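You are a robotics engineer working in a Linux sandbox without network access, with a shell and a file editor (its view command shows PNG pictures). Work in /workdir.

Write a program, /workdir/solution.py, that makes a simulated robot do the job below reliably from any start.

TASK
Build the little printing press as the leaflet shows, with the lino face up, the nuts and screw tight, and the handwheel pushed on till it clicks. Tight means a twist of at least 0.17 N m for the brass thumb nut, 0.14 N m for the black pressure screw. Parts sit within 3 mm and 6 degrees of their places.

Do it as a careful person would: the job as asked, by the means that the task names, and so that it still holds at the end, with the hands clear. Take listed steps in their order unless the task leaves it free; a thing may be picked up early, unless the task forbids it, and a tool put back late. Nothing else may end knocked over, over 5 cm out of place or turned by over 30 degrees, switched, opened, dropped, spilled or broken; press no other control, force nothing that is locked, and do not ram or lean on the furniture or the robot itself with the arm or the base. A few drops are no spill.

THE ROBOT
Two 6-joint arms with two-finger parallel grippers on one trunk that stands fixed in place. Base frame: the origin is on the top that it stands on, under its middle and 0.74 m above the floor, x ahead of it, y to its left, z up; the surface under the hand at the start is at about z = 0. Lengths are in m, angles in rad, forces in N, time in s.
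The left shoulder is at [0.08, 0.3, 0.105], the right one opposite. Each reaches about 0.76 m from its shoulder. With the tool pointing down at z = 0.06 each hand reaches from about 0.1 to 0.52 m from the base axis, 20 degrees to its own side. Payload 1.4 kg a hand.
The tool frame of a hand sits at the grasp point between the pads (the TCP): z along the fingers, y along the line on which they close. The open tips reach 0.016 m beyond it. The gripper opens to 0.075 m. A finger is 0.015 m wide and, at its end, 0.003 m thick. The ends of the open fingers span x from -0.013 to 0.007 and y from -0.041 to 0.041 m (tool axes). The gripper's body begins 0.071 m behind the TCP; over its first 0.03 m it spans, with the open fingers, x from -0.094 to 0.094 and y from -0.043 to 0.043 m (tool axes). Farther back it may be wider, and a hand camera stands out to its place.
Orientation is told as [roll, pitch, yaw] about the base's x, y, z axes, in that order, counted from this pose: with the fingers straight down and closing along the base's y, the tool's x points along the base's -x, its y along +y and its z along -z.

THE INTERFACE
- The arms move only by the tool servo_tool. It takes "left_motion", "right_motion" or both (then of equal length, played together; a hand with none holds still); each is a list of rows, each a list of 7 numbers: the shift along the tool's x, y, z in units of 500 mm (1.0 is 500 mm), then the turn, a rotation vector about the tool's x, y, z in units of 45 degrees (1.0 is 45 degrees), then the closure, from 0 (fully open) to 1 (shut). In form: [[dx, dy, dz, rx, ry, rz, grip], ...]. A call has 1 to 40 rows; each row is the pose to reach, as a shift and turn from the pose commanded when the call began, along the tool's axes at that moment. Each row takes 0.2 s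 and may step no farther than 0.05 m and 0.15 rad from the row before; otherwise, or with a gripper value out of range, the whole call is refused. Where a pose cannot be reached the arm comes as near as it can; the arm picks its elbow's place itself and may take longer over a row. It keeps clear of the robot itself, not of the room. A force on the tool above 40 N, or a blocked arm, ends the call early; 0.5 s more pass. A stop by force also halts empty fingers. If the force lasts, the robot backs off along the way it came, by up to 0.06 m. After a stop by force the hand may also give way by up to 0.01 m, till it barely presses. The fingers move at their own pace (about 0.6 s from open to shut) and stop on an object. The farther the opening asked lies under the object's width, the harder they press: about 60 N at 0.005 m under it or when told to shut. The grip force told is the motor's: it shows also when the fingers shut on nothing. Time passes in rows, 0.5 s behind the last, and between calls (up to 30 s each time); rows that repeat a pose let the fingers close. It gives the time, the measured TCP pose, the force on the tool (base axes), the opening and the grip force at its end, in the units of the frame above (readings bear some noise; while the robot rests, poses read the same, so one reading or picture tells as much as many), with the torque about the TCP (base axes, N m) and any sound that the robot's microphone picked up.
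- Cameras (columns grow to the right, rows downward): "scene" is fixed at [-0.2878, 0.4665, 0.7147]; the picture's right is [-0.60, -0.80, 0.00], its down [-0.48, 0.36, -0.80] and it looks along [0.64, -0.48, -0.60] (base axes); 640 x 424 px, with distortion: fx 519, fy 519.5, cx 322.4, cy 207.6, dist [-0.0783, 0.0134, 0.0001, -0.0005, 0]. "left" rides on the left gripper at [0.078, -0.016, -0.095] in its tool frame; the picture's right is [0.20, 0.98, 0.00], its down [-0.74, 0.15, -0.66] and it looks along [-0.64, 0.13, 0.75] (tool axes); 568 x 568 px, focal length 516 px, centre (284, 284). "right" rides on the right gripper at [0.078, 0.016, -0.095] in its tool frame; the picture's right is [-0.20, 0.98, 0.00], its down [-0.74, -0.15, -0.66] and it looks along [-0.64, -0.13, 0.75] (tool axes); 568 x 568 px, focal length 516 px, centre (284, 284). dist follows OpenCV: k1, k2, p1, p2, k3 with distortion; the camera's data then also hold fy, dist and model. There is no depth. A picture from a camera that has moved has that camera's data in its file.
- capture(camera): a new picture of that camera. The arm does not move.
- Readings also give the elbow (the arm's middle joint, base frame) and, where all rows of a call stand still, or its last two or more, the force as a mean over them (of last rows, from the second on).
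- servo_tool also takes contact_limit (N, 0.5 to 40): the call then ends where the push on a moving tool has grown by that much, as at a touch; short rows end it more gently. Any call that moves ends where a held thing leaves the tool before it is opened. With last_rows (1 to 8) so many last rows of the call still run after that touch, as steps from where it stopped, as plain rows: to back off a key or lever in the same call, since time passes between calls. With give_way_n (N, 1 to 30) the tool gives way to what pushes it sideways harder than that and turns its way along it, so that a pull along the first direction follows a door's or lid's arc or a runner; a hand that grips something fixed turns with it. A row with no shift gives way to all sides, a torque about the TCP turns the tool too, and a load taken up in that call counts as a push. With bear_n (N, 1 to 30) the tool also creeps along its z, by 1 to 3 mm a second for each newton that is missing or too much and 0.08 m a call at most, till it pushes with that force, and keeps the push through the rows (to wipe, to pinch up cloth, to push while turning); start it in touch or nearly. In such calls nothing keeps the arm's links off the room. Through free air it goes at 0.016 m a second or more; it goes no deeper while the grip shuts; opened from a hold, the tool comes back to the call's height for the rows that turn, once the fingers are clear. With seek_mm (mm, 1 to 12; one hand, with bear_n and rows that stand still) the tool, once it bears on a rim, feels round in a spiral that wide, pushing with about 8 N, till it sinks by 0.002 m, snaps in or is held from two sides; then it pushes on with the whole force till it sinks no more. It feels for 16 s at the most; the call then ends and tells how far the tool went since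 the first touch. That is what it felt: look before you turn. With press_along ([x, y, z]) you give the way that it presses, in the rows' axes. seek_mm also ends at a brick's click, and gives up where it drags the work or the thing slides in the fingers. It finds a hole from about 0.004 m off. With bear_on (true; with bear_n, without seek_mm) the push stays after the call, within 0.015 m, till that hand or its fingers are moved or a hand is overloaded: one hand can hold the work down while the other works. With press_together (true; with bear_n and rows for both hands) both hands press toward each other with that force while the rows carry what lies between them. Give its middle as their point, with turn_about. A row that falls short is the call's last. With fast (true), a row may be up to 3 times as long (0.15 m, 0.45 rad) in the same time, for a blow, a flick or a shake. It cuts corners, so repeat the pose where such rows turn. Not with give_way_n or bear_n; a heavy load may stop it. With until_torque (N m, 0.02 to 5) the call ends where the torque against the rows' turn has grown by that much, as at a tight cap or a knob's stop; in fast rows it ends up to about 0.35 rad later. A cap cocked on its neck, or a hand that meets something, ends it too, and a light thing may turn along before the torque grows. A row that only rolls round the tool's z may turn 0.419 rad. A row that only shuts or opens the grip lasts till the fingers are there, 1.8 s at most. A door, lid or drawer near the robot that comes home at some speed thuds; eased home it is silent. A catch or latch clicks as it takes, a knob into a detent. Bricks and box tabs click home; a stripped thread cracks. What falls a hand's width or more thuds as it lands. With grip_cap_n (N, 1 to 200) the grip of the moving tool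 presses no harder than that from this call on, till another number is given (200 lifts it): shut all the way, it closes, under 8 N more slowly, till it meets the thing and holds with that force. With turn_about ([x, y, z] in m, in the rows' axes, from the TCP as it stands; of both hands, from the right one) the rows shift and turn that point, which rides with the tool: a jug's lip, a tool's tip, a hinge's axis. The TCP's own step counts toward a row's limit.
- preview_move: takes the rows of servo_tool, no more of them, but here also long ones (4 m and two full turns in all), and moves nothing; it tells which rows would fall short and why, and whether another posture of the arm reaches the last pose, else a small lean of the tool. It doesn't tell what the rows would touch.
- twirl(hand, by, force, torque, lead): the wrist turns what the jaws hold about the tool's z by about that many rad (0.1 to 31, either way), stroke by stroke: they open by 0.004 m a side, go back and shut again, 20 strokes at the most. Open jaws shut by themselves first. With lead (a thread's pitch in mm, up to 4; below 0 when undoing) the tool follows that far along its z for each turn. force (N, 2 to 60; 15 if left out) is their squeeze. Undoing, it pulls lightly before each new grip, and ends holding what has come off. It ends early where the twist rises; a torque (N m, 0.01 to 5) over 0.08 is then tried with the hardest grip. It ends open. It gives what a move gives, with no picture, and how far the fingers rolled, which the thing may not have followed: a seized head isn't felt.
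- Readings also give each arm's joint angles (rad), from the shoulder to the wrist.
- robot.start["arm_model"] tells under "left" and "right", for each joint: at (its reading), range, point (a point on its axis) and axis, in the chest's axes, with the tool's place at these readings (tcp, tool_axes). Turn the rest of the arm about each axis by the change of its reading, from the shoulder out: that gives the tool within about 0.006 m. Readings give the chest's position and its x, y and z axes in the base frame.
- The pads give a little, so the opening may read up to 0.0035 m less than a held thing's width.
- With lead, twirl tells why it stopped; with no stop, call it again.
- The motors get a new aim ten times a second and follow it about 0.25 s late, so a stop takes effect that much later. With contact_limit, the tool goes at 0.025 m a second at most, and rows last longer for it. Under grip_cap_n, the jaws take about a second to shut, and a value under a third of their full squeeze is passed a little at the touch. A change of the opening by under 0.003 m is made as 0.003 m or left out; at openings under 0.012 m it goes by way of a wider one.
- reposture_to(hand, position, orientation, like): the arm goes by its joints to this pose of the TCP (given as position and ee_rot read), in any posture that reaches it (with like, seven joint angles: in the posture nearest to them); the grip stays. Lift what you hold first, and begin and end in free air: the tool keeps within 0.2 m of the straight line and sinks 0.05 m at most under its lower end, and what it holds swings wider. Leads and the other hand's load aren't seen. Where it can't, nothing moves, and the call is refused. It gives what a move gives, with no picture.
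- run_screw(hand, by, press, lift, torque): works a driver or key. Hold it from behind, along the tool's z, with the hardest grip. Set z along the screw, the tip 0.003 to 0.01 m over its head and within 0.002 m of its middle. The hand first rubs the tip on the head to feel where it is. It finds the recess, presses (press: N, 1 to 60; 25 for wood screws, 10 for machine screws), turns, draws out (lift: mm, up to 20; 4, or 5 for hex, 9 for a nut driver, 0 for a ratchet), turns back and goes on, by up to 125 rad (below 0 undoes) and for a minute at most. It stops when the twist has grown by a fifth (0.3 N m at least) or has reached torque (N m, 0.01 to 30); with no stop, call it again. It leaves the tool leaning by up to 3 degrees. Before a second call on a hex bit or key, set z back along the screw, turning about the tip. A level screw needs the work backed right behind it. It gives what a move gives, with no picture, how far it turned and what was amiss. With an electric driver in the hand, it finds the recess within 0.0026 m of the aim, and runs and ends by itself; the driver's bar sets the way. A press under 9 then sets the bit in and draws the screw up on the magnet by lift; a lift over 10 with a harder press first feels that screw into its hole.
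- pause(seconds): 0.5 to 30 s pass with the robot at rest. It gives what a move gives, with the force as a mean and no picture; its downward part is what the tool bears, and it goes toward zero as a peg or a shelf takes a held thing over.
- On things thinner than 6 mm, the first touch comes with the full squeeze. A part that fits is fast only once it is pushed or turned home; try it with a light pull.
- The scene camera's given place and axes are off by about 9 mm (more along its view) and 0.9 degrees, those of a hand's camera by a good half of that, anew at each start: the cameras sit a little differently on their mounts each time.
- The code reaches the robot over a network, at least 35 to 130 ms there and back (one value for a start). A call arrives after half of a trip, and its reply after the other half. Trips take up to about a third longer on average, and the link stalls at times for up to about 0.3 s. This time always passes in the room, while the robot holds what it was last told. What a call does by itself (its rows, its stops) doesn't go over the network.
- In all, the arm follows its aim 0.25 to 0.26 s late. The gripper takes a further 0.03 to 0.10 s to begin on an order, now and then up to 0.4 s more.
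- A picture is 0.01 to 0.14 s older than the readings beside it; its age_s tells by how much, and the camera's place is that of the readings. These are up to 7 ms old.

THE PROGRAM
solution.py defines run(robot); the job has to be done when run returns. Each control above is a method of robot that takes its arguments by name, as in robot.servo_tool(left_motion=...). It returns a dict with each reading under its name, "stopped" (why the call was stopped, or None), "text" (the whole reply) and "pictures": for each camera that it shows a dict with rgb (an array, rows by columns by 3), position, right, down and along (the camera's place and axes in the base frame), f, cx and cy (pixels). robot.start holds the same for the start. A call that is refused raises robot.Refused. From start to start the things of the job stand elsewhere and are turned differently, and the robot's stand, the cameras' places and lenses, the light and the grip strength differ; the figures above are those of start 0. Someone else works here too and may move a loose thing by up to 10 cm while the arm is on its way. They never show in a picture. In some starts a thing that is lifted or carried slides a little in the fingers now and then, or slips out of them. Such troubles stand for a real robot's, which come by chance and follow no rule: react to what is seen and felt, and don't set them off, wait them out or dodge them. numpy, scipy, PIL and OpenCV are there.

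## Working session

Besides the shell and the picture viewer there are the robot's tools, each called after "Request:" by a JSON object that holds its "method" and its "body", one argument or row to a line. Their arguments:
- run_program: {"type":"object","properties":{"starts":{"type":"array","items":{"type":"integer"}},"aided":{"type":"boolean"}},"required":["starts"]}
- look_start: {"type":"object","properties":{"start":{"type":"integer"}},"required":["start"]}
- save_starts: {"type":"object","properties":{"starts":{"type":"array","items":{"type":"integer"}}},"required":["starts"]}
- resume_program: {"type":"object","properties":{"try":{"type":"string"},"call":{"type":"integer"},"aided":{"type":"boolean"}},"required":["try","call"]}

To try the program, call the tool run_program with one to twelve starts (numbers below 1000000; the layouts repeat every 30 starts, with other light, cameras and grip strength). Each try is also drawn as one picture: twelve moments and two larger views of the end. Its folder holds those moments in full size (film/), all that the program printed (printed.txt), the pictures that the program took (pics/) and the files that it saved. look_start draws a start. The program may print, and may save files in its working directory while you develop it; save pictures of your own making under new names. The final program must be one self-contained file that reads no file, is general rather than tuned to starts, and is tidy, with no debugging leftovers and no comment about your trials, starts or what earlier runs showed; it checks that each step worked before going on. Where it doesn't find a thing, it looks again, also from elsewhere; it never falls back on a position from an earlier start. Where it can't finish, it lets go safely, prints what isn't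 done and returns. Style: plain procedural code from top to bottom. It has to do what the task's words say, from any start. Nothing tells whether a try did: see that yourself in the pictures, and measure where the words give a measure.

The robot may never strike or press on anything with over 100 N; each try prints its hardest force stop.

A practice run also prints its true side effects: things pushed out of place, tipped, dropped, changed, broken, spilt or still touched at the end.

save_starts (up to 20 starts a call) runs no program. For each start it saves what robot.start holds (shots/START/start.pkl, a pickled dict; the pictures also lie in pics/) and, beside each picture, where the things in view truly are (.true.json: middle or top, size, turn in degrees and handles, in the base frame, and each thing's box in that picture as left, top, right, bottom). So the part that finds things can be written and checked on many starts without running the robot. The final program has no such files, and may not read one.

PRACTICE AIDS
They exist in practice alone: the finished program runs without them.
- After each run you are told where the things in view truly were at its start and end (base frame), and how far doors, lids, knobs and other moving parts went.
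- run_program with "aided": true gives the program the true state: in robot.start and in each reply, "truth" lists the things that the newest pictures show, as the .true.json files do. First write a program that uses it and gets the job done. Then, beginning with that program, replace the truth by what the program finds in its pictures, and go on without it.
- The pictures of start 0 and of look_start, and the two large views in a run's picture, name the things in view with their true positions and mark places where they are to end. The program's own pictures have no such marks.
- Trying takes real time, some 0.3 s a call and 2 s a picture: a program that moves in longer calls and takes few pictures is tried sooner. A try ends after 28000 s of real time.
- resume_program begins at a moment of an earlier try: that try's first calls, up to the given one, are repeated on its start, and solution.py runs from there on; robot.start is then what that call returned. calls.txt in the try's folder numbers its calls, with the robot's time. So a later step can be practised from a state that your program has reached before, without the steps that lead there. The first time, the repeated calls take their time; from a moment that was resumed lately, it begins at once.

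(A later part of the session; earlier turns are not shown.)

Request:
{"method": "run_program", "body": {
  "starts": [274,275,276,281,285,286,288,292,297,299],
  "aided": false
}}

```text
start 274: the program ran to its end; ended at 2693 s after 1058 calls; force stops 0; side effects: none; picture: runs/041_start274/film.png
truly, at the start (base frame, m): bronze fork bearing middle [0.146, 0.19, 0.019], turned 100.0 degrees; black pressure block middle [0.448, 0.198, 0.014], turned -23.0 degrees; bronze fork bearing middle [0.121, 0.11, 0.018], turned 121.0 degrees; black pressure block middle [0.424, 0.084, 0.014], turned 103.0 degrees; steel roller middle [0.21, -0.237, 0.026], turned 159.0 degrees; press bed middle [0.34, 0.27, 0.021], turned -90.0 degrees; lino block middle [0.212, 0.172, 0.013], turned 86.0 degrees; black rubber roller middle [0.3, -0.225, 0.026], turned 174.0 degrees; steel yoke middle [0.35, 0.135, 0.021], turned -90.0 degrees; green bridge plate middle [0.441, -0.192, 0.018], turned 95.0 degrees; brass thumb nut middle [0.419, -0.344, 0.013], turned -56.0 degrees; brass thumb nut middle [0.391, -0.398, 0.013], turned -177.0 degrees; black pressure screw middle [0.42, 0.135, 0.03], turned -90.0 degrees; red handwheel middle [0.276, -0.342, 0.034], turned -180.0 degrees; press frame middle [0.33, -0.03, 0.079], turned -90.0 degrees; blue postcard pack middle [0.612, -0.46, 0.011], turned -93.0 degrees
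truly, at the end (base frame, m): bronze fork bearing middle [0.33, -0.071, 0.046], turned -91.0 degrees; black pressure block middle [0.33, -0.071, 0.106], turned -90.0 degrees; bronze fork bearing middle [0.33, 0.011, 0.046], turned -90.0 degrees; black pressure block middle [0.331, 0.011, 0.106], turned 90.0 degrees; steel roller middle [0.33, -0.041, 0.042], turned 180.0 degrees; press bed middle [0.329, -0.03, 0.061], turned -90.0 degrees; lino block middle [0.329, -0.03, 0.068], turned -90.0 degrees; black rubber roller middle [0.331, -0.03, 0.088], turned 2.0 degrees; steel yoke middle [0.33, -0.03, 0.119], turned -90.0 degrees; green bridge plate middle [0.33, -0.03, 0.135], turned 90.0 degrees; brass thumb nut middle [0.349, -0.071, 0.145], turned -58.0 degrees; brass thumb nut middle [0.312, 0.011, 0.145], turned -150.0 degrees; black pressure screw middle [0.33, -0.03, 0.149], turned -57.0 degrees; red handwheel middle [0.33, -0.102, 0.042], turned 180.0 degrees; folded red t-shirt middle [0.25, -0.565, 0.031], turned -89.0 degrees; folded red t-shirt middle [0.26, -0.561, 0.01], turned -91.0 degrees
the right arm finds no free way
the right arm finds no free way
the right arm finds no free way
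the right arm finds no free way
the right arm finds no free way
The press is built.

start 275: the program ran to its end; ended at 2727 s after 1064 calls; force stops 0; side effects: none; picture: runs/041_start275/film.png
truly, at the start (base frame, m): bronze fork bearing middle [0.142, 0.048, 0.018], turned 67.0 degrees; black pressure block middle [0.33, 0.065, 0.014], turned -90.0 degrees; bronze fork bearing middle [0.22, 0.014, 0.024], turned 16.0 degrees; black pressure block middle [0.359, -0.039, 0.014], turned 159.0 degrees; steel roller middle [0.26, -0.337, 0.026], turned 152.0 degrees; press bed middle [0.39, 0.17, 0.021], turned -90.0 degrees; lino block middle [0.264, 0.244, 0.013], turned -120.0 degrees; black rubber roller middle [0.35, -0.325, 0.026], turned 174.0 degrees; steel yoke middle [0.4, 0.035, 0.021], turned -90.0 degrees; green bridge plate middle [0.42, -0.301, 0.021], turned 89.0 degrees; brass thumb nut middle [0.48, -0.506, 0.013], turned -174.0 degrees; black pressure screw middle [0.498, 0.143, 0.021], turned -18.0 degrees; red handwheel middle [0.326, -0.442, 0.034], turned -180.0 degrees; press frame middle [0.38, -0.13, 0.079], turned -90.0 degrees; press parts board middle [0.36, -0.13, 0.015], turned -90.0 degrees; press leaflet middle [0.625, -0.112, 0.133], turned -90.0 degrees
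truly, at the end (base frame, m): black pressure block middle [0.381, -0.089, 0.106], turned -90.0 degrees; press bed middle [0.381, -0.13, 0.061], turned -91.0 degrees; lino block middle [0.38, -0.13, 0.068], turned -91.0 degrees; black rubber roller middle [0.38, -0.13, 0.088], turned 179.0 degrees; steel yoke middle [0.381, -0.13, 0.119], turned -90.0 degrees; green bridge plate middle [0.381, -0.131, 0.135], turned 90.0 degrees; brass thumb nut middle [0.362, -0.089, 0.145], turned -180.0 degrees; brass thumb nut middle [0.399, -0.171, 0.145], turned 41.0 degrees; black pressure screw middle [0.381, -0.131, 0.149], turned 31.0 degrees; red handwheel middle [0.38, -0.202, 0.042], turned 180.0 degrees; folded red t-shirt middle [0.3, -0.665, 0.031], turned -89.0 degrees; folded red t-shirt middle [0.31, -0.661, 0.01], turned -91.0 degrees; press frame middle [0.381, -0.13, 0.079], turned -90.0 degrees; press parts board middle [0.36, -0.13, 0.015], turned -90.0 degrees; blue relief ink can middle [0.562, 0.53, 0.027], turned -90.0 degrees
the lino slipped out of the fingers
the screw is not where it was seen
The press is built.

start 276: the program ran to its end; ended at 2976 s after 1134 calls; force stops 0; side effects: none; picture: runs/041_start276/film.png
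truly, at the start (base frame, m): bronze fork bearing middle [0.258, 0.113, 0.024], turned -132.0 degrees; black pressure block middle [0.456, 0.225, 0.014], turned -87.0 degrees; bronze fork bearing middle [0.144, 0.274, 0.02], turned 115.0 degrees; black pressure block middle [0.269, 0.033, 0.014], turned -22.0 degrees; steel roller middle [0.21, -0.287, 0.026], turned 155.0 degrees; press bed middle [0.34, 0.22, 0.021], turned -90.0 degrees; lino block middle [0.163, 0.201, 0.013], turned 144.0 degrees; black rubber roller middle [0.3, -0.275, 0.026], turned 175.0 degrees; steel yoke middle [0.35, 0.085, 0.021], turned -90.0 degrees; green bridge plate middle [0.388, -0.289, 0.023], turned -49.0 degrees; brass thumb nut middle [0.333, -0.383, 0.013], turned 23.0 degrees; brass thumb nut middle [0.406, -0.419, 0.013], turned -167.0 degrees; black pressure screw middle [0.42, 0.153, 0.021], turned 151.0 degrees; red handwheel middle [0.276, -0.392, 0.034], turned -180.0 degrees; press frame middle [0.33, -0.08, 0.079], turned -90.0 degrees; press parts board middle [0.31, -0.08, 0.015], turned -90.0 degrees
truly, at the end (base frame, m): black pressure block middle [0.329, -0.121, 0.106], turned -90.0 degrees; bronze fork bearing middle [0.33, -0.121, 0.046], turned -90.0 degrees; black pressure block middle [0.33, -0.039, 0.106], turned -90.0 degrees; steel roller middle [0.33, -0.091, 0.042], turned 0.0 degrees; press bed middle [0.33, -0.08, 0.061], turned -90.0 degrees; lino block middle [0.33, -0.08, 0.068], turned -90.0 degrees; black rubber roller middle [0.329, -0.08, 0.088], turned 178.0 degrees; steel yoke middle [0.33, -0.08, 0.119], turned -90.0 degrees; green bridge plate middle [0.33, -0.079, 0.135], turned 89.0 degrees; brass thumb nut middle [0.348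, -0.121, 0.145], turned 54.0 degrees; brass thumb nut middle [0.311, -0.039, 0.145], turned -133.0 degrees; black pressure screw middle [0.33, -0.079, 0.149], turned 122.0 degrees; red handwheel middle [0.33, -0.152, 0.042], turned 180.0 degrees; folded red t-shirt middle [0.25, -0.615, 0.031], turned -89.0 degrees; folded red t-shirt middle [0.26, -0.611, 0.01], turned -91.0 degrees; blue relief ink can middle [0.512, 0.58, 0.027], turned -90.0 degrees
the bed slipped out of the fingers
the bed slipped out of the fingers
The press is built.

start 281: the program ran to its end; ended at 3239 s after 1233 calls; force stops 0; side effects: none; picture: runs/041_start281/film.png
truly, at the start (base frame, m): bronze fork bearing middle [0.304, 0.225, 0.024], turned -179.0 degrees; black pressure block middle [0.444, 0.089, 0.014], turned 124.0 degrees; bronze fork bearing middle [0.217, 0.168, 0.024], turned 30.0 degrees; black pressure block middle [0.317, -0.048, 0.014], turned -89.0 degrees; steel roller middle [0.26, -0.337, 0.026], turned 155.0 degrees; press bed middle [0.39, 0.17, 0.021], turned -90.0 degrees; lino block middle [0.132, 0.026, 0.007], turned 124.0 degrees; black rubber roller middle [0.35, -0.325, 0.026], turned 179.0 degrees; steel yoke middle [0.4, 0.035, 0.021], turned -90.0 degrees; green bridge plate middle [0.434, -0.31, 0.023], turned 61.0 degrees; brass thumb nut middle [0.48, -0.489, 0.013], turned -43.0 degrees; brass thumb nut middle [0.429, -0.455, 0.013], turned 75.0 degrees; black pressure screw middle [0.351, 0.081, 0.021], turned 93.0 degrees; red handwheel middle [0.324, -0.442, 0.034], turned 0.0 degrees; press frame middle [0.38, -0.13, 0.079], turned -90.0 degrees; press parts board middle [0.36, -0.13, 0.015], turned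 -90.0 degrees
truly, at the end (base frame, m): black pressure block middle [0.382, -0.088, 0.106], turned 90.0 degrees; bronze fork bearing middle [0.382, -0.088, 0.046], turned -90.0 degrees; steel roller middle [0.382, -0.141, 0.042], turned 105.0 degrees; press bed middle [0.382, -0.13, 0.061], turned -91.0 degrees; lino block middle [0.382, -0.129, 0.068], turned 89.0 degrees; black rubber roller middle [0.381, -0.129, 0.088], turned 179.0 degrees; steel yoke middle [0.382, -0.129, 0.119], turned -90.0 degrees; green bridge plate middle [0.381, -0.13, 0.135], turned 90.0 degrees; brass thumb nut middle [0.4, -0.171, 0.145], turned 5.0 degrees; brass thumb nut middle [0.363, -0.089, 0.145], turned 65.0 degrees; black pressure screw middle [0.381, -0.13, 0.149], turned 124.0 degrees; red handwheel middle [0.381, -0.202, 0.042], turned 0.0 degrees; folded red t-shirt middle [0.3, -0.665, 0.031], turned -89.0 degrees; folded red t-shirt middle [0.31, -0.661, 0.01], turned -91.0 degrees; press frame middle [0.382, -0.13, 0.079], turned -90.0 degrees; press parts board middle [0.361, -0.13, 0.015], turned -90.0 degrees
the block does not go in
The press is built.

start 285: the program ran to its end; ended at 3110 s after 1178 calls; force stops 0; side effects: none; picture: runs/041_start285/film.png
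truly, at the start (base frame, m): bronze fork bearing middle [0.194, 0.2, 0.018], turned 79.0 degrees; black pressure block middle [0.439, 0.064, 0.014], turned 18.0 degrees; bronze fork bearing middle [0.16, 0.125, 0.018], turned 151.0 degrees; black pressure block middle [0.508, -0.093, 0.014], turned -70.0 degrees; steel roller middle [0.26, -0.337, 0.026], turned 157.0 degrees; press bed middle [0.39, 0.17, 0.021], turned -90.0 degrees; lino block middle [0.259, 0.256, 0.012], turned -49.0 degrees; black rubber roller middle [0.35, -0.325, 0.026], turned 175.0 degrees; steel yoke middle [0.4, 0.035, 0.021], turned -90.0 degrees; green bridge plate middle [0.517, -0.37, 0.016], turned -179.0 degrees; brass thumb nut middle [0.455, -0.503, 0.013], turned -135.0 degrees; brass thumb nut middle [0.405, -0.446, 0.013], turned -104.0 degrees; black pressure screw middle [0.495, 0.086, 0.021], turned -102.0 degrees; red handwheel middle [0.326, -0.442, 0.034], turned -180.0 degrees; press frame middle [0.38, -0.13, 0.079], turned -90.0 degrees; press parts board middle [0.36, -0.13, 0.015], turned -90.0 degrees
truly, at the end (base frame, m): black pressure block middle [0.381, -0.089, 0.106], turned -90.0 degrees; bronze fork bearing middle [0.381, -0.089, 0.046], turned -90.0 degrees; press bed middle [0.381, -0.13, 0.061], turned -89.0 degrees; lino block middle [0.382, -0.13, 0.068], turned -89.0 degrees; black rubber roller middle [0.381, -0.13, 0.088], turned 1.0 degrees; steel yoke middle [0.38, -0.13, 0.119], turned -90.0 degrees; green bridge plate middle [0.38, -0.13, 0.135], turned -90.0 degrees; brass thumb nut middle [0.399, -0.171, 0.145], turned -97.0 degrees; brass thumb nut middle [0.362, -0.089, 0.145], turned -65.0 degrees; black pressure screw middle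 [0.38, -0.13, 0.149], turned 132.0 degrees; red handwheel middle [0.38, -0.203, 0.042], turned 180.0 degrees; folded red t-shirt middle [0.3, -0.665, 0.031], turned -89.0 degrees; folded red t-shirt middle [0.31, -0.661, 0.01], turned -91.0 degrees; press frame middle [0.38, -0.13, 0.079], turned -90.0 degrees; press parts board middle [0.36, -0.13, 0.015], turned -90.0 degrees
there is no way to take the block
there is no way to take the block
there is no way to take the block
the fingers do not get round the block
The press is built.

start 286: the program ran to its end; ended at 2856 s after 1119 calls; force stops 0; side effects: none; picture: runs/041_start286/film.png
truly, at the start (base frame, m): bronze fork bearing middle [0.253, 0.0, 0.024], turned 114.0 degrees; black pressure block middle [0.348, 0.143, 0.014], turned 96.0 degrees; bronze fork bearing middle [0.239, 0.309, 0.024], turned 68.0 degrees; black pressure block middle [0.33, 0.095, 0.014], turned -90.0 degrees; steel roller middle [0.26, -0.237, 0.026], turned 157.0 degrees; press bed middle [0.39, 0.27, 0.021], turned -90.0 degrees; lino block middle [0.153, 0.149, 0.007], turned 20.0 degrees; black rubber roller middle [0.35, -0.225, 0.026], turned 178.0 degrees; steel yoke middle [0.4, 0.135, 0.021], turned -90.0 degrees; green bridge plate middle [0.526, -0.243, 0.012], turned 13.0 degrees; brass thumb nut middle [0.524, -0.352, 0.007], turned 130.0 degrees; brass thumb nut middle [0.479, -0.365, 0.013], turned 171.0 degrees; black pressure screw middle [0.503, 0.164, 0.021], turned 70.0 degrees; red handwheel middle [0.326, -0.342, 0.034], turned -180.0 degrees; press frame middle [0.38, -0.03, 0.079], turned -90.0 degrees; press parts board middle [0.36, -0.03, 0.015], turned -90.0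 degrees
truly, at the end (base frame, m): bronze fork bearing middle [0.38, -0.071, 0.046], turned 89.0 degrees; black pressure block middle [0.381, 0.011, 0.106], turned 90.0 degrees; bronze fork bearing middle [0.381, 0.011, 0.046], turned 90.0 degrees; black pressure block middle [0.38, -0.071, 0.106], turned -90.0 degrees; steel roller middle [0.38, -0.042, 0.042], turned 97.0 degrees; press bed middle [0.38, -0.031, 0.061], turned -90.0 degrees; lino block middle [0.38, -0.03, 0.068], turned -90.0 degrees; black rubber roller middle [0.381, -0.03, 0.088], turned -1.0 degrees; steel yoke middle [0.38, -0.03, 0.119], turned -90.0 degrees; green bridge plate middle [0.38, -0.031, 0.135], turned 90.0 degrees; brass thumb nut middle [0.399, -0.071, 0.145], turned 115.0 degrees; brass thumb nut middle [0.362, 0.011, 0.145], turned 175.0 degrees; black pressure screw middle [0.38, -0.031, 0.149], turned 126.0 degrees; red handwheel middle [0.379, -0.103, 0.042], turned 179.0 degrees; folded red t-shirt middle [0.3, -0.565, 0.031], turned -89.0 degrees; folded red t-shirt middle [0.31, -0.561, 0.01], turned -91.0 degrees
the nut slipped out of the fingers
The press is built.

start 288: the program ran to its end; ended at 2817 s after 1118 calls; force stops 0; side effects: none; picture: runs/041_start288/film.png
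truly, at the start (base frame, m): bronze fork bearing middle [0.165, 0.249, 0.018], turned 42.0 degrees; black pressure block middle [0.506, 0.277, 0.014], turned 13.0 degrees; bronze fork bearing middle [0.196, 0.118, 0.018], turned 161.0 degrees; black pressure block middle [0.345, 0.102, 0.014], turned -74.0 degrees; steel roller middle [0.26, -0.187, 0.026], turned 156.0 degrees; press bed middle [0.39, 0.32, 0.021], turned -90.0 degrees; lino block middle [0.272, 0.212, 0.013], turned 23.0 degrees; black rubber roller middle [0.35, -0.175, 0.026], turned 173.0 degrees; steel yoke middle [0.4, 0.185, 0.021], turned -90.0 degrees; green bridge plate middle [0.421, -0.147, 0.021], turned -90.0 degrees; brass thumb nut middle [0.432, -0.292, 0.013], turned -90.0 degrees; brass thumb nut middle [0.485, -0.342, 0.013], turned 39.0 degrees; black pressure screw middle [0.47, 0.185, 0.03], turned -90.0 degrees; red handwheel middle [0.326, -0.292, 0.034], turned -180.0 degrees; folded red t-shirt middle [0.3, -0.515, 0.031], turned -89.0 degrees; press frame middle [0.38, 0.02, 0.079], turned -90.0 degrees
truly, at the end (base frame, m): bronze fork bearing middle [0.381, 0.061, 0.046], turned -90.0 degrees; black pressure block middle [0.38, -0.022, 0.106], turned 90.0 degrees; black pressure block middle [0.38, 0.06, 0.106], turned -90.0 degrees; steel roller middle [0.38, 0.008, 0.042], turned 0.0 degrees; press bed middle [0.381, 0.019, 0.061], turned -91.0 degrees; lino block middle [0.381, 0.019, 0.068], turned 89.0 degrees; black rubber roller middle [0.38, 0.02, 0.088], turned 180.0 degrees; steel yoke middle [0.381, 0.019, 0.119], turned -90.0 degrees; green bridge plate middle [0.38, 0.019, 0.135], turned -90.0 degrees; brass thumb nut middle [0.399, -0.022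, 0.145], turned -58.0 degrees; brass thumb nut middle [0.362, 0.06, 0.145], turned 60.0 degrees; black pressure screw middle [0.38, 0.019, 0.149], turned 135.0 degrees; folded red t-shirt middle [0.3, -0.515, 0.031], turned -89.0 degrees; folded red t-shirt middle [0.31, -0.511, 0.01], turned -91.0 degrees; press frame middle [0.381, 0.019, 0.079], turned -90.0 degrees; press parts board middle [0.36, 0.02, 0.015], turned -90.0 degrees
the bridge is not where it was seen
The press is built.

start 292: the program ran to its end; ended at 2797 s after 1125 calls; force stops 0; side effects: none; picture: runs/041_start292/film.png
truly, at the start (base frame, m): bronze fork bearing middle [0.056, 0.151, 0.018], turned -89.0 degrees; black pressure block middle [0.285, 0.16, 0.014], turned -149.0 degrees; bronze fork bearing middle [0.23, 0.087, 0.024], turned -23.0 degrees; black pressure block middle [0.448, -0.029, 0.014], turned -155.0 degrees; steel roller middle [0.21, -0.287, 0.026], turned 157.0 degrees; press bed middle [0.34, 0.22, 0.021], turned -90.0 degrees; lino block middle [0.147, -0.006, 0.011], turned 140.0 degrees; black rubber roller middle [0.3, -0.275, 0.026], turned 173.0 degrees; steel yoke middle [0.35, 0.085, 0.021], turned -90.0 degrees; green bridge plate middle [0.441, -0.348, 0.013], turned 12.0 degrees; brass thumb nut middle [0.468, -0.452, 0.008], turned 26.0 degrees; brass thumb nut middle [0.353, -0.392, 0.013], turned 18.0 degrees; black pressure screw middle [0.449, 0.116, 0.021], turned 57.0 degrees; red handwheel middle [0.276, -0.392, 0.034], turned -180.0 degrees; press frame middle [0.33, -0.08, 0.079], turned -90.0 degrees; press parts board middle [0.31, -0.08, 0.015], turned -90.0 degrees
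truly, at the end (base frame, m): bronze fork bearing middle [0.33, -0.038, 0.046], turned -90.0 degrees; black pressure block middle [0.33, -0.038, 0.107], turned -90.0 degrees; press bed middle [0.328, -0.079, 0.061], turned -90.0 degrees; lino block middle [0.312, -0.079, 0.071], turned -90.0 degrees; black rubber roller middle [0.33, -0.08, 0.089], turned -180.0 degrees; steel yoke middle [0.33, -0.08, 0.12], turned -91.0 degrees; green bridge plate middle [0.329, -0.079, 0.135], turned 90.0 degrees; brass thumb nut middle [0.348, -0.121, 0.145], turned 37.0 degrees; brass thumb nut middle [0.311, -0.038, 0.145], turned 114.0 degrees; black pressure screw middle [0.329, -0.079, 0.149], turned 162.0 degrees; red handwheel middle [0.329, -0.152, 0.042], turned 179.0 degrees; folded red t-shirt middle [0.25, -0.615, 0.031], turned -89.0 degrees; folded red t-shirt middle [0.26, -0.611, 0.01], turned -91.0 degrees; blue relief ink can middle [0.512, 0.58, 0.027], turned -90.0 degrees; press frame middle [0.33, -0.079, 0.079], turned -90.0 degrees; press parts board middle [0.31, -0.08, 0.015], turned -90.0 degrees
The press is built.

start 297: the program ran to its end; ended at 2856 s after 1143 calls; force stops 0; side effects: none; picture: runs/041_start297/film.png
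truly, at the start (base frame, m): bronze fork bearing middle [0.087, 0.101, 0.018], turned -101.0 degrees; black pressure block middle [0.343, 0.086, 0.014], turned -72.0 degrees; bronze fork bearing middle [0.183, -0.1, 0.018], turned -56.0 degrees; black pressure block middle [0.464, -0.012, 0.014], turned 158.0 degrees; steel roller middle [0.26, -0.337, 0.026], turned 158.0 degrees; press bed middle [0.39, 0.17, 0.021], turned -90.0 degrees; lino block middle [0.231, 0.192, 0.013], turned -169.0 degrees; black rubber roller middle [0.35, -0.325, 0.026], turned 175.0 degrees; steel yoke middle [0.4, 0.035, 0.021], turned -90.0 degrees; green bridge plate middle [0.537, -0.363, 0.011], turned 58.0 degrees; brass thumb nut middle [0.494, -0.519, 0.008], turned -176.0 degrees; brass thumb nut middle [0.4, -0.458, 0.013], turned -133.0 degrees; black pressure screw middle [0.502, 0.132, 0.021], turned -80.0 degrees; red handwheel middle [0.326, -0.442, 0.034], turned -180.0 degrees; press frame middle [0.38, -0.13, 0.079], turned -90.0 degrees; press parts board middle [0.36, -0.13, 0.015], turned -90.0 degrees
truly, at the end (base frame, m): bronze fork bearing middle [0.38, -0.089, 0.046], turned 90.0 degrees; black pressure block middle [0.38, -0.089, 0.106], turned -90.0 degrees; press bed middle [0.38, -0.13, 0.061], turned -91.0 degrees; lino block middle [0.38, -0.13, 0.068], turned 89.0 degrees; black rubber roller middle [0.38, -0.131, 0.088], turned 178.0 degrees; steel yoke middle [0.381, -0.13, 0.119], turned -90.0 degrees; green bridge plate middle [0.38, -0.13, 0.135], turned 90.0 degrees; brass thumb nut middle [0.399, -0.171, 0.145], turned -81.0 degrees; brass thumb nut middle [0.362, -0.089, 0.145], turned -92.0 degrees; black pressure screw middle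 [0.38, -0.13, 0.149], turned 124.0 degrees; red handwheel middle [0.38, -0.203, 0.042], turned 180.0 degrees; folded red t-shirt middle [0.3, -0.665, 0.031], turned -89.0 degrees; folded red t-shirt middle [0.31, -0.661, 0.01], turned -91.0 degrees; press frame middle [0.38, -0.13, 0.079], turned -90.0 degrees; press parts board middle [0.36, -0.13, 0.015], turned -90.0 degrees; blue relief ink can middle [0.562, 0.53, 0.027], turned -90.0 degrees
the block does not sit well in the fingers
the fingers do not get round the bridge
The press is built.

start 299: the program ran to its end; ended at 2714 s after 1067 calls; force stops 0; side effects: none; picture: runs/041_start299/film.png
truly, at the start (base frame, m): bronze fork bearing middle [0.295, 0.131, 0.024], turned 89.0 degrees; black pressure block middle [0.357, 0.135, 0.014], turned -10.0 degrees; bronze fork bearing middle [0.132, 0.113, 0.018], turned -84.0 degrees; black pressure block middle [0.33, 0.095, 0.014], turned -90.0 degrees; steel roller middle [0.26, -0.237, 0.026], turned 157.0 degrees; press bed middle [0.39, 0.27, 0.021], turned -90.0 degrees; lino block middle [0.245, 0.322, 0.013], turned -150.0 degrees; black rubber roller middle [0.35, -0.225, 0.026], turned 175.0 degrees; steel yoke middle [0.4, 0.135, 0.021], turned -90.0 degrees; green bridge plate middle [0.487, -0.269, 0.019], turned 156.0 degrees; brass thumb nut middle [0.457, -0.378, 0.013], turned -11.0 degrees; brass thumb nut middle [0.445, -0.42, 0.008], turned -108.0 degrees; black pressure screw middle [0.484, 0.196, 0.021], turned -47.0 degrees; red handwheel middle [0.326, -0.342, 0.034], turned -180.0 degrees; press frame middle [0.38, -0.03, 0.079], turned -90.0 degrees; press parts board middle [0.36, -0.03,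 0.015], turned -90.0 degrees
truly, at the end (base frame, m): bronze fork bearing middle [0.381, 0.011, 0.046], turned 90.0 degrees; black pressure block middle [0.381, 0.011, 0.106], turned 90.0 degrees; bronze fork bearing middle [0.381, -0.071, 0.046], turned -91.0 degrees; black pressure block middle [0.381, -0.071, 0.106], turned -90.0 degrees; steel roller middle [0.381, -0.041, 0.042], turned 180.0 degrees; press bed middle [0.381, -0.03, 0.061], turned -90.0 degrees; lino block middle [0.382, -0.03, 0.068], turned -90.0 degrees; black rubber roller middle [0.381, -0.03, 0.088], turned 0.0 degrees; steel yoke middle [0.38, -0.03, 0.119], turned -90.0 degrees; green bridge plate middle [0.38, -0.03, 0.135], turned -90.0 degrees; brass thumb nut middle [0.399, -0.071, 0.145], turned 19.0 degrees; brass thumb nut middle [0.362, 0.011, 0.145], turned -3.0 degrees; black pressure screw middle [0.38, -0.03, 0.149], turned 127.0 degrees; red handwheel middle [0.38, -0.102, 0.042], turned 180.0 degrees; folded red t-shirt middle [0.3, -0.565, 0.031], turned -89.0 degrees; folded red t-shirt middle [0.31, -0.561, 0.01], turned -91.0 degrees
The press is built.
```

```bash
cd /workdir; md5sum solution.py /tmp/final_040.py; ls runs | tail -12; ls runs/041_start292; ls runs/041_start292/pics | wc -l; cat runs/041_start292/printed.txt | head -60; wc -l src/*.py
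```

```text
5a8ca9f0b334e572a74fc03e8cb1acef  solution.py
5a8ca9f0b334e572a74fc03e8cb1acef  /tmp/final_040.py
040_start266
040_start268
041_start274
041_start275
041_start276
041_start281
041_start285
041_start286
041_start288
041_start292
041_start297
041_start299
calls.txt
film
film.png
pics
printed.txt
solution.py
556
The press is built.
   223 src/a_geometry.py
   195 src/b_shapes.py
   162 src/c_vision.py
   142 src/c_with_search.py
   150 src/d_arms.py
   232 src/e_motion.py
   227 src/f_looking.py
   221 src/g_finding.py
   212 src/h_planning.py
   443 src/i_handling.py
    73 src/j_screwing.py
    48 src/j_wheel.py
    68 src/k_job.py
    41 src/z_run.py
  2437 total
```

```bash
cd /workdir; cat src/i_handling.py
```

```text
# ---------------------------------------------------------------- taking and putting down

IN_HAND = np.array([2, 0.5, 2, 1, 4, 1])
ON_FRAME = (1, 1, 0.3, 0.2, 0.2, 0.7)
SLIDING = ("bed", "lino")


def raised(pose, height, way=Z):
    return moved(height * way) @ pose


def tool_of(arm):
    return tool_at(arm, arm.joints)


def withdraw(arm, height, way=Z):
    """Draws the hand straight back, as far as the arm allows."""
    lifts = np.array([raised(tool_of(arm), lift, way) for lift in np.linspace(0, max(height, MM), 12)])
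    joints = joints_for(arm, lifts)
    worth = np.isfinite(strain(arm, joints, 0)) + np.linspace(1, 1.5, len(lifts))
    follow(arm, line_to(arm, lifts[(worth * (joint_room(arm, joints) > 0).all(1)).argmax()]))


def stray(part, pose):
    """How far a part's corners lie from where they would at a pose, or at any that looks the same."""
    corners = part.shape.cloud
    return length(apply_all(pose @ part.kind.twins, corners) - apply(part.pose, corners)).max(1).min()


def nearest_twin(kind, pose, like):
    """The pose that looks the same as pose and is turned most like another."""
    twins = pose @ kind.twins
    twin = twins[np.sum(twins[:, :3, :3] * like[:3, :3], axis=(1, 2)).argmax()]
    if kind.round:
        old, new = like[:3, :3] @ kind.axis, twin[:3, :3] @ kind.axis
        twin[:3, :3] = (rigid(unit(np.cross(old, new)) * angle_between(old, new)) @ like)[:3, :3]
    return twin


def refit(view, part, spread):
    """Fits a part anew near its known pose. Tells whether it shows there."""
    known = part.pose
    score, share = best_fit(view, part, [known], spread, 18 + 3 * spread[0])
    seen = score > 0.66 and share > 0.25 and (tint_score(view, part, scenery()) > 0.3 or score > 0.8)
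    part.pose = nearest_twin(part.kind, part.pose, known) if seen else known
    return seen


def hand_tie(view, part):
    """A belief that a part sits in the fingers about as it was taken."""
    return tie(view, invert(view.arm.eye), part, part.grasp, IN_HAND)


def fit_held(view):
    """Finds how the part sits in the fingers of the hand that took a picture. It takes a much better fit to believe in a big shift."""
    part, fits = view.arm.held, []
    tool = view.pose @ invert(view.arm.eye)
    known = tool @ invert(part.grasp)
    strays = world.chance.normal(size=(40, 6)) * IN_HAND * np.repeat([MM, PI / 180], 3)
    poses = np.array([tool @ untwist(step) @ invert(part.grasp) for step in strays])
    for part.pose in [known] + [pose for _, pose in slide(view, part.shape, poses, 4, 1)[:3]]:
        adjust([part], [(view, part)], [hand_tie(view, part)], scenery(), np.geomspace(5, 1, 8))
        part.pose, score = nearest_twin(part.kind, part.pose, known), fit_score(view, part, scenery())[0]
        fits.append((score - 0.035 * length(apply(part.pose, part.shape.cloud) - apply(known, part.shape.cloud)).max() / MM, part.pose))
        if score > 0.85:
            break
    _, part.pose = max(fits, key=lambda fit: fit[0])
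    part.grasp = invert(part.pose) @ tool


def pick(arm, part, grasp):
    """Takes a part. The hand's camera leads the fingers round it."""
    park(other(arm))
    set_fingers(arm, grasp.opening * MM)
    way = way_out(part.pose @ grasp.pose)
    world.failures.append(part.pose @ grasp.pose)
    travel(arm, joints_for(arm, raised(part.pose @ grasp.pose, HOVER, way)))
    try:
        for height, spread in ((HOVER / 2, (10, 10, 5, 4, 4, 6)), (0, (2, 2, 2, 2, 2, 2))):
            known, view = part.pose, snap(arm)
            if share_in_sight(view, part) > 0.3 and not refit(view, part, spread) or stray(part, known) > 0.02:
                raise Trouble("the %s is not where it was seen" % part.kind.name)
            short = glide(arm, raised(part.pose @ grasp.pose, height, way), height > 0) @ way
        if short > 4 * MM:
            raise Trouble("the fingers do not get round the %s" % part.kind.name)
        part.grasp, part.width = invert(part.pose) @ tool_of(arm), grasp.width
        set_fingers(arm, 0)
        if abs(arm.opening / MM + 1 - grasp.width) > 3:
            set_fingers(arm, grasp.opening * MM)
            raise Trouble("the fingers did not close well on the %s" % part.kind.name)
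        part.grasp[:3, 3] -= part.grasp[:3, 1] * ((part.grasp[:3, 3] - grasp.pose[:3, 3]) @ part.grasp[:3, 1])
        arm.held, part.state, part.spare_poses = part, "held", shifted_poses(part)
    finally:
        withdraw(arm, HOVER, Z if arm.held else way)
    fit_held(snap(arm))
    world.failures.pop()


def let_go(arm, state):
    relax(arm)
    part, arm.held = arm.held, None
    part.state = state
    set_fingers(arm, min(part.width + 7, 75) * MM)


def held_grasp(part):
    return Record(poses=part.grasp[None], widths=[part.width], openings=[part.width])


def put_down(arm, poses):
    """Puts the held part on the board, in the first of these poses that the hand has room for."""
    part = arm.held
    maps = maps_around(part, 2, 8)
    park(other(arm))
    for drop, pose in [*itertools.product((4 * MM, 12 * MM), poses), *itertools.product((4 * MM, 20 * MM, 50 * MM), part.spare_poses)]:
        costs, _ = grasp_costs(arm, part.kind, held_grasp(part), pose, maps, [HOVER * Z, drop * Z], drop, True)
        if np.isfinite(costs).any():
            tool = pose @ part.kind.twins[costs.argmin()] @ part.grasp
            if manages(travel, arm, joints_for(arm, raised(tool, HOVER))):
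                for _ in range(3):
                    if advance(arm, raised(tool, -6 * MM)) < drop + 0.01:
                        break
                let_go(arm, "loose")
                return withdraw(arm, HOVER)
            if not arm.held:
                return
    raise Trouble("there is no place to put the %s down" % part.kind.name)


# ---------------------------------------------------------------- setting parts in

def landmarks(view, unsure):
    """The frame, and those of its parts that show in a view and are not of an unsure kind."""
    parts = [part for part in world.parts if part.state == "fitted" and part.kind.name not in unsure]
    return [world.frame] + [part for part in parts if share_in_sight(view, part) > 0.3]


def register(view, unsure=()):
    """Corrects a view's pose, and with it the arm's, by the press in it. Tells whether the press shows."""
    known, marks, fits = view.pose, landmarks(view, unsure), []
    belief = tie(ORIGIN, known, view, HERE, (4, 4, 4, 1, 1, 1))
    for shift in likely_shifts(view, marks, scenery(), 0.009) + [np.zeros(3)]:
        view.pose = moved(-shift) @ known
        adjust([view], [(view, mark) for mark in marks], [belief], scenery(), np.geomspace(5, 1, 8))
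        scores, shares = np.transpose([fit_score(view, mark, scenery()) for mark in marks])
        fits.append((np.average(scores, weights=shares * [len(mark.shape.edges) for mark in marks] + 1e-6), view.pose))
        if fits[-1][0] > 0.78:
            break
    score, pose = max(fits, key=lambda fit: fit[0])
    view.pose = pose if score > 0.64 else known
    if score > 0.72 and not view.arm.held and min(length(sighting[0] - view.joints) for sighting in view.arm.sightings) > 0.15:
        note_sighting(view)
    move_view(view, view.pose)
    return score > 0.64


def move_view(view, pose):
    arm = view.arm
    view.pose, arm.offset = pose, pose @ invert(camera_at(arm, view.joints)) @ arm.offset
    if arm.held:
        arm.held.pose = tool_of(arm) @ invert(arm.held.grasp)


def watch(arm, path):
    """Brings the other hand's camera to where it sees the held part from the side, clear of the arm's path."""
    part, watcher = arm.held, other(arm)
    swept = balls(arm, path).reshape(-1, 3)
    own, last = (unit(camera_at(each, each.joints)[:3, 3] - middle_of(part)) for each in (arm, watcher))

    def dislike(joints, ways):
        room = ball_gap(balls(watcher, joints), RADII, swept, np.tile(RADII, len(path)))
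        return np.where(room > 0.015, 4 * (ways @ own) ** 2 + 4 * (ways[:, 2] - 0.4) ** 2 + 2 * (ways @ last > 0.96), np.inf)

    set_fingers(watcher, FULL_OPENING)
    return look_at(watcher, part, 0.19 + part.shape.radius / 2, 0.37, dislike)


def measure(own, side, base):
    """Finds a held part and its base in the frame, from the hand's own picture and the other's. Gives its score in both.

    The part hides much of the press from its own hand, so the side view also gets to say where that hand is."""
    arm, part = own.arm, own.arm.held
    views = [own, side] if side and register(side) else [own]
    modelled = own.pose
    register(own)
    fit_held(own)
    bases = without([base], [world.frame])
    ties = [tie(ORIGIN, view.pose, view, HERE, (1, 1, 3, 0.3, 0.3, 0.3)) for view in views[1:]] + [anchor(base, ON_FRAME) for base in bases]
    free, fits, held = [own, part] + views[1:] + bases, [], invert(own.pose) @ part.pose
    known = [item.pose for item in free]
    starts = [(own.pose, part.pose, 1)]
    if len(views) > 1:
        depths = np.array([raised(part.pose, off, unit(middle_of(part) - own.pose[:3, 3])) for off in np.arange(-14, 15, 2) * MM])
        starts += [(own.pose, pose, 1) for _, pose in slide(side, part.shape, depths, 6, 1)[:2]]
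        part.pose = modelled @ held
        shifts = [0 * Z] + likely_shifts(side, [part], scenery(), 0.012)[:2]
        starts += [(moved(shift) @ modelled, moved(shift) @ part.pose, 2) for shift in shifts]
    for eye, start, slack in starts:
        for item, pose in zip(free, [eye, start] + known[2:]):
            item.pose = pose
        beliefs = [tie(ORIGIN, eye, own, HERE, (slack, slack, 3, 0.3, 0.3, 0.3)), hand_tie(own, part)]
        adjust(free, list(itertools.product(views, [part, world.frame] + bases)), ties + beliefs, scenery(), np.geomspace(5, 1, 8))
        scores = [fit_score(view, part, scenery())[0] for view in views]
        fits.append((sum(scores) + 0.5 * fit_score(own, world.frame, scenery())[0] - 0.04 * bool(fits), scores, [item.pose for item in free]))
        if scores[-1] > 0.82:
            break
    _, scores, poses = max(fits, key=lambda fit: fit[0])
    for item, pose in zip(free, poses):
        item.pose = pose
    tool = own.pose @ invert(arm.eye)
    part.grasp = invert(nearest_twin(part.kind, part.pose, tool @ invert(part.grasp))) @ tool
    for view in views:
        move_view(view, view.pose)
    return scores[0], sum(scores[1:])


def line_up(arm, step, entry, gate, tolerance):
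    """Brings the held part to a gate before its place, till both cameras see it in line."""
    part, watcher, seen = arm.held, other(arm), True
    for attempt in range(8):
        glide(arm, raised(base_pose(step) @ entry, gate, way_of(step)) @ part.grasp)
        if seen and shows(watcher, part):
            side = snap(watcher)
        else:
            side = watch(arm, line_to(arm, base_pose(step) @ entry @ part.grasp, 0.03))
        own_score, side_score = measure(snap(arm), side, base_of(step))
        seen = side_score > 0.6 or attempt > 2 and own_score > 0.72
        misses = apply(part.pose, part.shape.cloud) - apply(base_pose(step) @ entry, part.shape.cloud)
        if seen and length(np.cross(misses, way_of(step))).max() < tolerance * (1 + 0.2 * attempt):
            return
    raise Trouble("the %s cannot be lined up" % part.kind.name)


def tap_in(arm, step, tool):
    """Taps on the rim with the held part, each time at the likeliest spot that is left, and turns it a little where it jams.

    Gives the pose with which it goes in."""
    way, hub = way_of(step), invert(arm.held.grasp)[:3, 3]
    across = world.frame.pose[:3, :3] @ np.diag(step.narrow) @ world.frame.pose[:3, :3].T
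    spots = world.chance.normal(0, 1.5 * MM, (400, 3)) @ across
    chances, drift = np.exp(-0.5 * (length(spots) / (1.2 * MM)) ** 2), np.zeros(3)
    for _ in range(5):
        spot = spots[chances.argmax()]
        glide(arm, raised(moved(spot - drift) @ tool, step.gates[-1], way))
        for force, turn in ((1.8, 0), (4, 0), (4, 1), (4, -1)):
            turned = turned_about(apply(tool, hub), turn * way * 0.6 * MM / arm.held.shape.high[:2].max()) @ tool
            glide(arm, raised(moved(spot - drift) @ turned, step.rim - 1.5 * MM, way), False, lead_for(arm, hub, -force * way))
            miss = apply(tool_of(arm), hub) - apply(tool, hub)
            landed = miss @ across
            log('tap', force, turn, spot * 1000, miss * 1000)
            if length(landed) > 4.5 * MM:
                return None
            if miss @ way < max(step.rim - 4.5 * MM, step.guided):
                return moved(landed / 2) @ turned
            if force == 4 and (step.twist or miss @ way > step.rim - MM):
                break
        drift += 0.4 * (landed - spot)
        chances *= 1 - 0.6 * np.exp(-(length(spots - landed) / MM) ** 2)
    return None


def lower_in(arm, step, tool, stop):
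    """Brings the held part from its last gate toward a pose, up to stop before it. Tells whether it got far enough."""
    way, hub = way_of(step), invert(arm.held.grasp)[:3, 3]
    tool = tap_in(arm, step, tool) if step.rim else tool
    if tool is None:
        return False
    goal = raised(tool, stop, way)
    if (tool_of(arm) - goal)[:3, 3] @ way < 8 * MM or advance(arm, goal) < 5 * MM:
        glide(arm, goal, False, lead_for(arm, hub, -1.5 * way) * bool(step.twist))
    log('sunk', (apply(tool_of(arm), hub) - apply(tool, hub)) * 1000)
    return (apply(tool_of(arm), hub) - apply(tool, hub)) @ way < step.guided


def set_in(arm, step):
    """Carries the held part to its place, sets it in and lets go."""
    part, way = arm.held, way_of(step)
    costs, stops = seat_costs(arm, part, held_grasp(part), step)
    if not np.isfinite(costs.min()):
        raise Trouble("the %s does not sit well in the fingers" % part.kind.name)
    entry, stop = step.entry @ part.kind.twins[costs.argmin()], stops.ravel()[costs.argmin()] - MM

    def tool_out(height):
        return raised(base_pose(step) @ entry, height, way) @ part.grasp

    def still_out():
        return (tool_of(arm) - tool_out(0))[:3, 3] @ way

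    park(other(arm))
    world.failures.append(tool_out(0))
    travel(arm, joints_for(arm, tool_out(step.gates[0] + 0.005)))
    try:
        line_up(arm, step, entry, step.gates[0], 3 * MM)
        for _ in range(4):
            line_up(arm, step, entry, step.gates[-1], 1.7 * MM)
            world.clicked = False
            if lower_in(arm, step, tool_out(0), stop) and (step.name != "handwheel" or push_on(arm, -way)):
                world.failures.pop()
                return let_go(arm, "set")
        raise Trouble("the %s does not go in" % part.kind.name)
    finally:
        withdraw(arm, step.gates[0] + 0.005 - still_out(), way)


def shows(arm, thing):
    view = foreseen(arm, arm.joints)
    return length(view.pose[:3, 3] - middle_of(thing)) < 0.4 and share_in_sight(view, thing) > 0.35


def offset_from(part, place):
    """The shift of a part's middle from a place, and the way that its top leans, both in the axes of the place."""
    relative = invert(nearest_twin(part.kind, place, part.pose)) @ part.pose
    turn = place[:3, :3].T @ nearest_twin(part.kind, place, part.pose)[:3, :3]
    return turn @ (apply(relative, part.shape.centre) - part.shape.centre), turn @ twist(relative)[3:]


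def is_at(part, place):
    shift, turn = offset_from(part, place)
    return length(shift) < 2.2 * MM and abs(shift[2]) < 1.5 * MM and length(turn) < np.radians(4)


def look_into_press(arm, part, tried):
    """A picture of a part in the press, from none of the tried ways. The bed's place shows well only from its side."""
    def dislike(joints, ways):
        return 2 * (ways @ np.array(tried).T).max(1) + (part.kind.name == "bed") * (20 * ways[:, 0] ** 2 + 3 * ways[:, 2] ** 2)

    set_fingers(arm, FULL_OPENING)
    return look_at(arm, part, 0.19 + part.shape.radius / 2, 0.33, dislike)


def fit_placed(part, step, views, guesses):
    """Finds a part in the last view, and fits it and its base to all views. Tells whether it shows.

    It is drawn toward the first guess, unless that spoils the fit."""
    view, before, things = views[-1], part.pose, without([part, base_of(step)], [world.frame])
    free_score, share = best_fit(view, part, guesses, (2, 2, 4, 2, 2, 2)) if register(view, SLIDING) else (0, 0)
    if free_score > 0.7 and share > 0.25:
        known, play = [thing.pose for thing in things], np.array([10 if step.name == "bed" else 0.5] + [0.5] * 5)
        for slack in (1, 8):
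            for thing, pose in zip(things, known):
                thing.pose = pose
            beliefs = [anchor(part, slack * play, nearest_twin(part.kind, guesses[0], part.pose))]
            beliefs += [anchor(base, ON_FRAME) for base in things[1:]]
            adjust(things, list(itertools.product(views, things)), beliefs, scenery(), (5, 4, 3, 2, 1.5, 1, 1))
            score = fit_score(view, part, scenery())[0]
            if score > free_score - 0.15:
                break
        if score > 0.5 and score + 0.4 * tint_score(view, part, scenery()) > 0.7:
            part.pose = nearest_twin(part.kind, part.pose, guesses[0])
            return True
    part.pose = before
    return False


def check_place(part, step, place):
    """Looks at a part and its base, and once more from elsewhere if the part seems off. Tells whether it is at a place."""
    guesses = [base_pose(step) @ place, nearest_twin(part.kind, part.pose, base_pose(step) @ place)]
    part.pose, tried, views = guesses[0], [np.zeros(3)], []
    for attempt, arm in enumerate(sorted(world.arms, key=lambda arm: (not shows(arm, part), -arm.opening)) * 2):
        if attempt == 0 and shows(arm, part) and step.name != "bed":
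            view = snap(arm)
        else:
            park(other(arm))
            view = look_into_press(arm, part, tried)
        tried.append(unit(camera_at(arm, arm.joints)[:3, 3] - middle_of(part)))
        if view and fit_placed(part, step, views + [view], guesses):
            views.append(view)
            if is_at(part, base_pose(step) @ place) or len(views) > 1:
                break
    if not views:
        if part.state != "fitted":
            forget(part)
        raise Trouble("the %s is not seen in its place" % part.kind.name)
    return is_at(part, base_pose(step) @ place)


def poking_pose(part, point, way, distance, dislike=lambda arm, tools: 0):
    """An arm and a pose in which its shut fingertips touch a point of a part, with room to push on."""
    before, after = (widened(height_map(obstacles(apart)), 1) for apart in (None, part))
    tips = fingers_shape(0).corners[fingers_shape(0).corners[:, 2] > 0.015]
    yaw, pitch, roll = world.chance.uniform(-1, 1, (3, 4000)) * [[PI], [1.2], [0.6]]
    tools = spin(2, yaw) @ spin(1, pitch) @ spin(0, roll) @ TOOL_DOWN
    ends = apply_all(tools, tips - tips.mean(0))
    tools[:, :3, 3] = point - tools[:, :3, :3] @ tips.mean(0) - way * (ends @ way).max(1)[:, None]
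    arms = [arm for arm in world.arms if not arm.held]
    costs = np.array([reach_costs(arm, tools, [HOVER * Z - 0.006 * way, distance * way]) + dislike(arm, tools) for arm in arms])
    costs -= 2 * tools[:, :3, 2] @ way
    for a, k in zip(*np.unravel_index(np.argsort(costs, axis=None)[:np.isfinite(costs).sum()], costs.shape)):
        points = apply(tools[k], hand_points(arms[a].side, 0, 0))
        if min(headroom(before, points - 0.006 * way), headroom(after, points + distance * way)) > 1.5 * MM:
            return arms[a], tools[k]
    raise Trouble("the fingertips do not get at the %s" % part.kind.name)


def bring_tips(arm, tool, way):
    """Brings the shut fingertips to just before a pose in which they touch something."""
    park(other(arm))
    set_fingers(arm, 0)
    travel(arm, joints_for(arm, raised(tool, HOVER * Z - 0.006 * way, 1)))
    for height in (HOVER / 3, 0):
        register(snap(arm))
        glide(arm, raised(tool, height * Z - 0.006 * way, 1))
    register(snap(arm))


def creep_home(arm, tool, way, part, step):
    """Creeps on with the fingertips past a pose till the other hand's camera sees a part come to its place, or they are held up."""
    seat, lead = base_pose(step) @ step.seat, -4 * MM
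    farthest = (seat - part.pose)[:3, 3] @ way + 8 * MM
    view = look_into_press(other(arm), part, [np.zeros(3)])
    while view and lead < farthest and fit_placed(part, step, [view], [seat, part.pose]):
        short = (seat - part.pose)[:3, 3] @ way
        log('creep %.1f short %.1f'%(lead*1000,short*1000),(tool_of(arm)-tool)[:3,3]*1000)
        if short < 0.4 * MM:
            break
        lead += np.clip(0.6 * short, 0.7 * MM, 3 * MM)
        if glide(arm, moved(lead * way + 2 * MM * Z) @ tool, False) @ way < -6 * MM:
            break
        view = snap(other(arm))


def push_home(part, step):
    """Pushes a part that stands off its place along one axis. A flat one is slid toward its lower side."""
    seat = base_pose(step) @ step.seat
    part.pose = nearest_twin(part.kind, part.pose, seat)
    shift, turn = offset_from(part, seat)
    if step.name in SLIDING:
        shift = (shift + 0.03 * np.cross(Z, turn)) * (X + Y)
    back = np.sign(shift) * (np.abs(shift) == np.abs(shift).max())
    way = -seat[:3, :3] @ back
    face = part.shape.centre + back * (part.shape.high - part.shape.centre)
    path = apply(seat, face) - apply(part.pose, face)
    distance = max(path @ way, 0) + (1.2 * MM if step.name == "lino" else 0.2 * MM)
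    arm, tool = poking_pose(part, apply(part.pose, face) + (path - way * (path @ way)) / 3, way, distance)
    bring_tips(arm, tool, way)
    if step.name == "bed":
        creep_home(arm, tool, way, part, step)
    else:
        glide(arm, raised(tool, distance, way), False)
    withdraw(arm, 0.012, -way)
    withdraw(arm, HOVER + 0.03)
```

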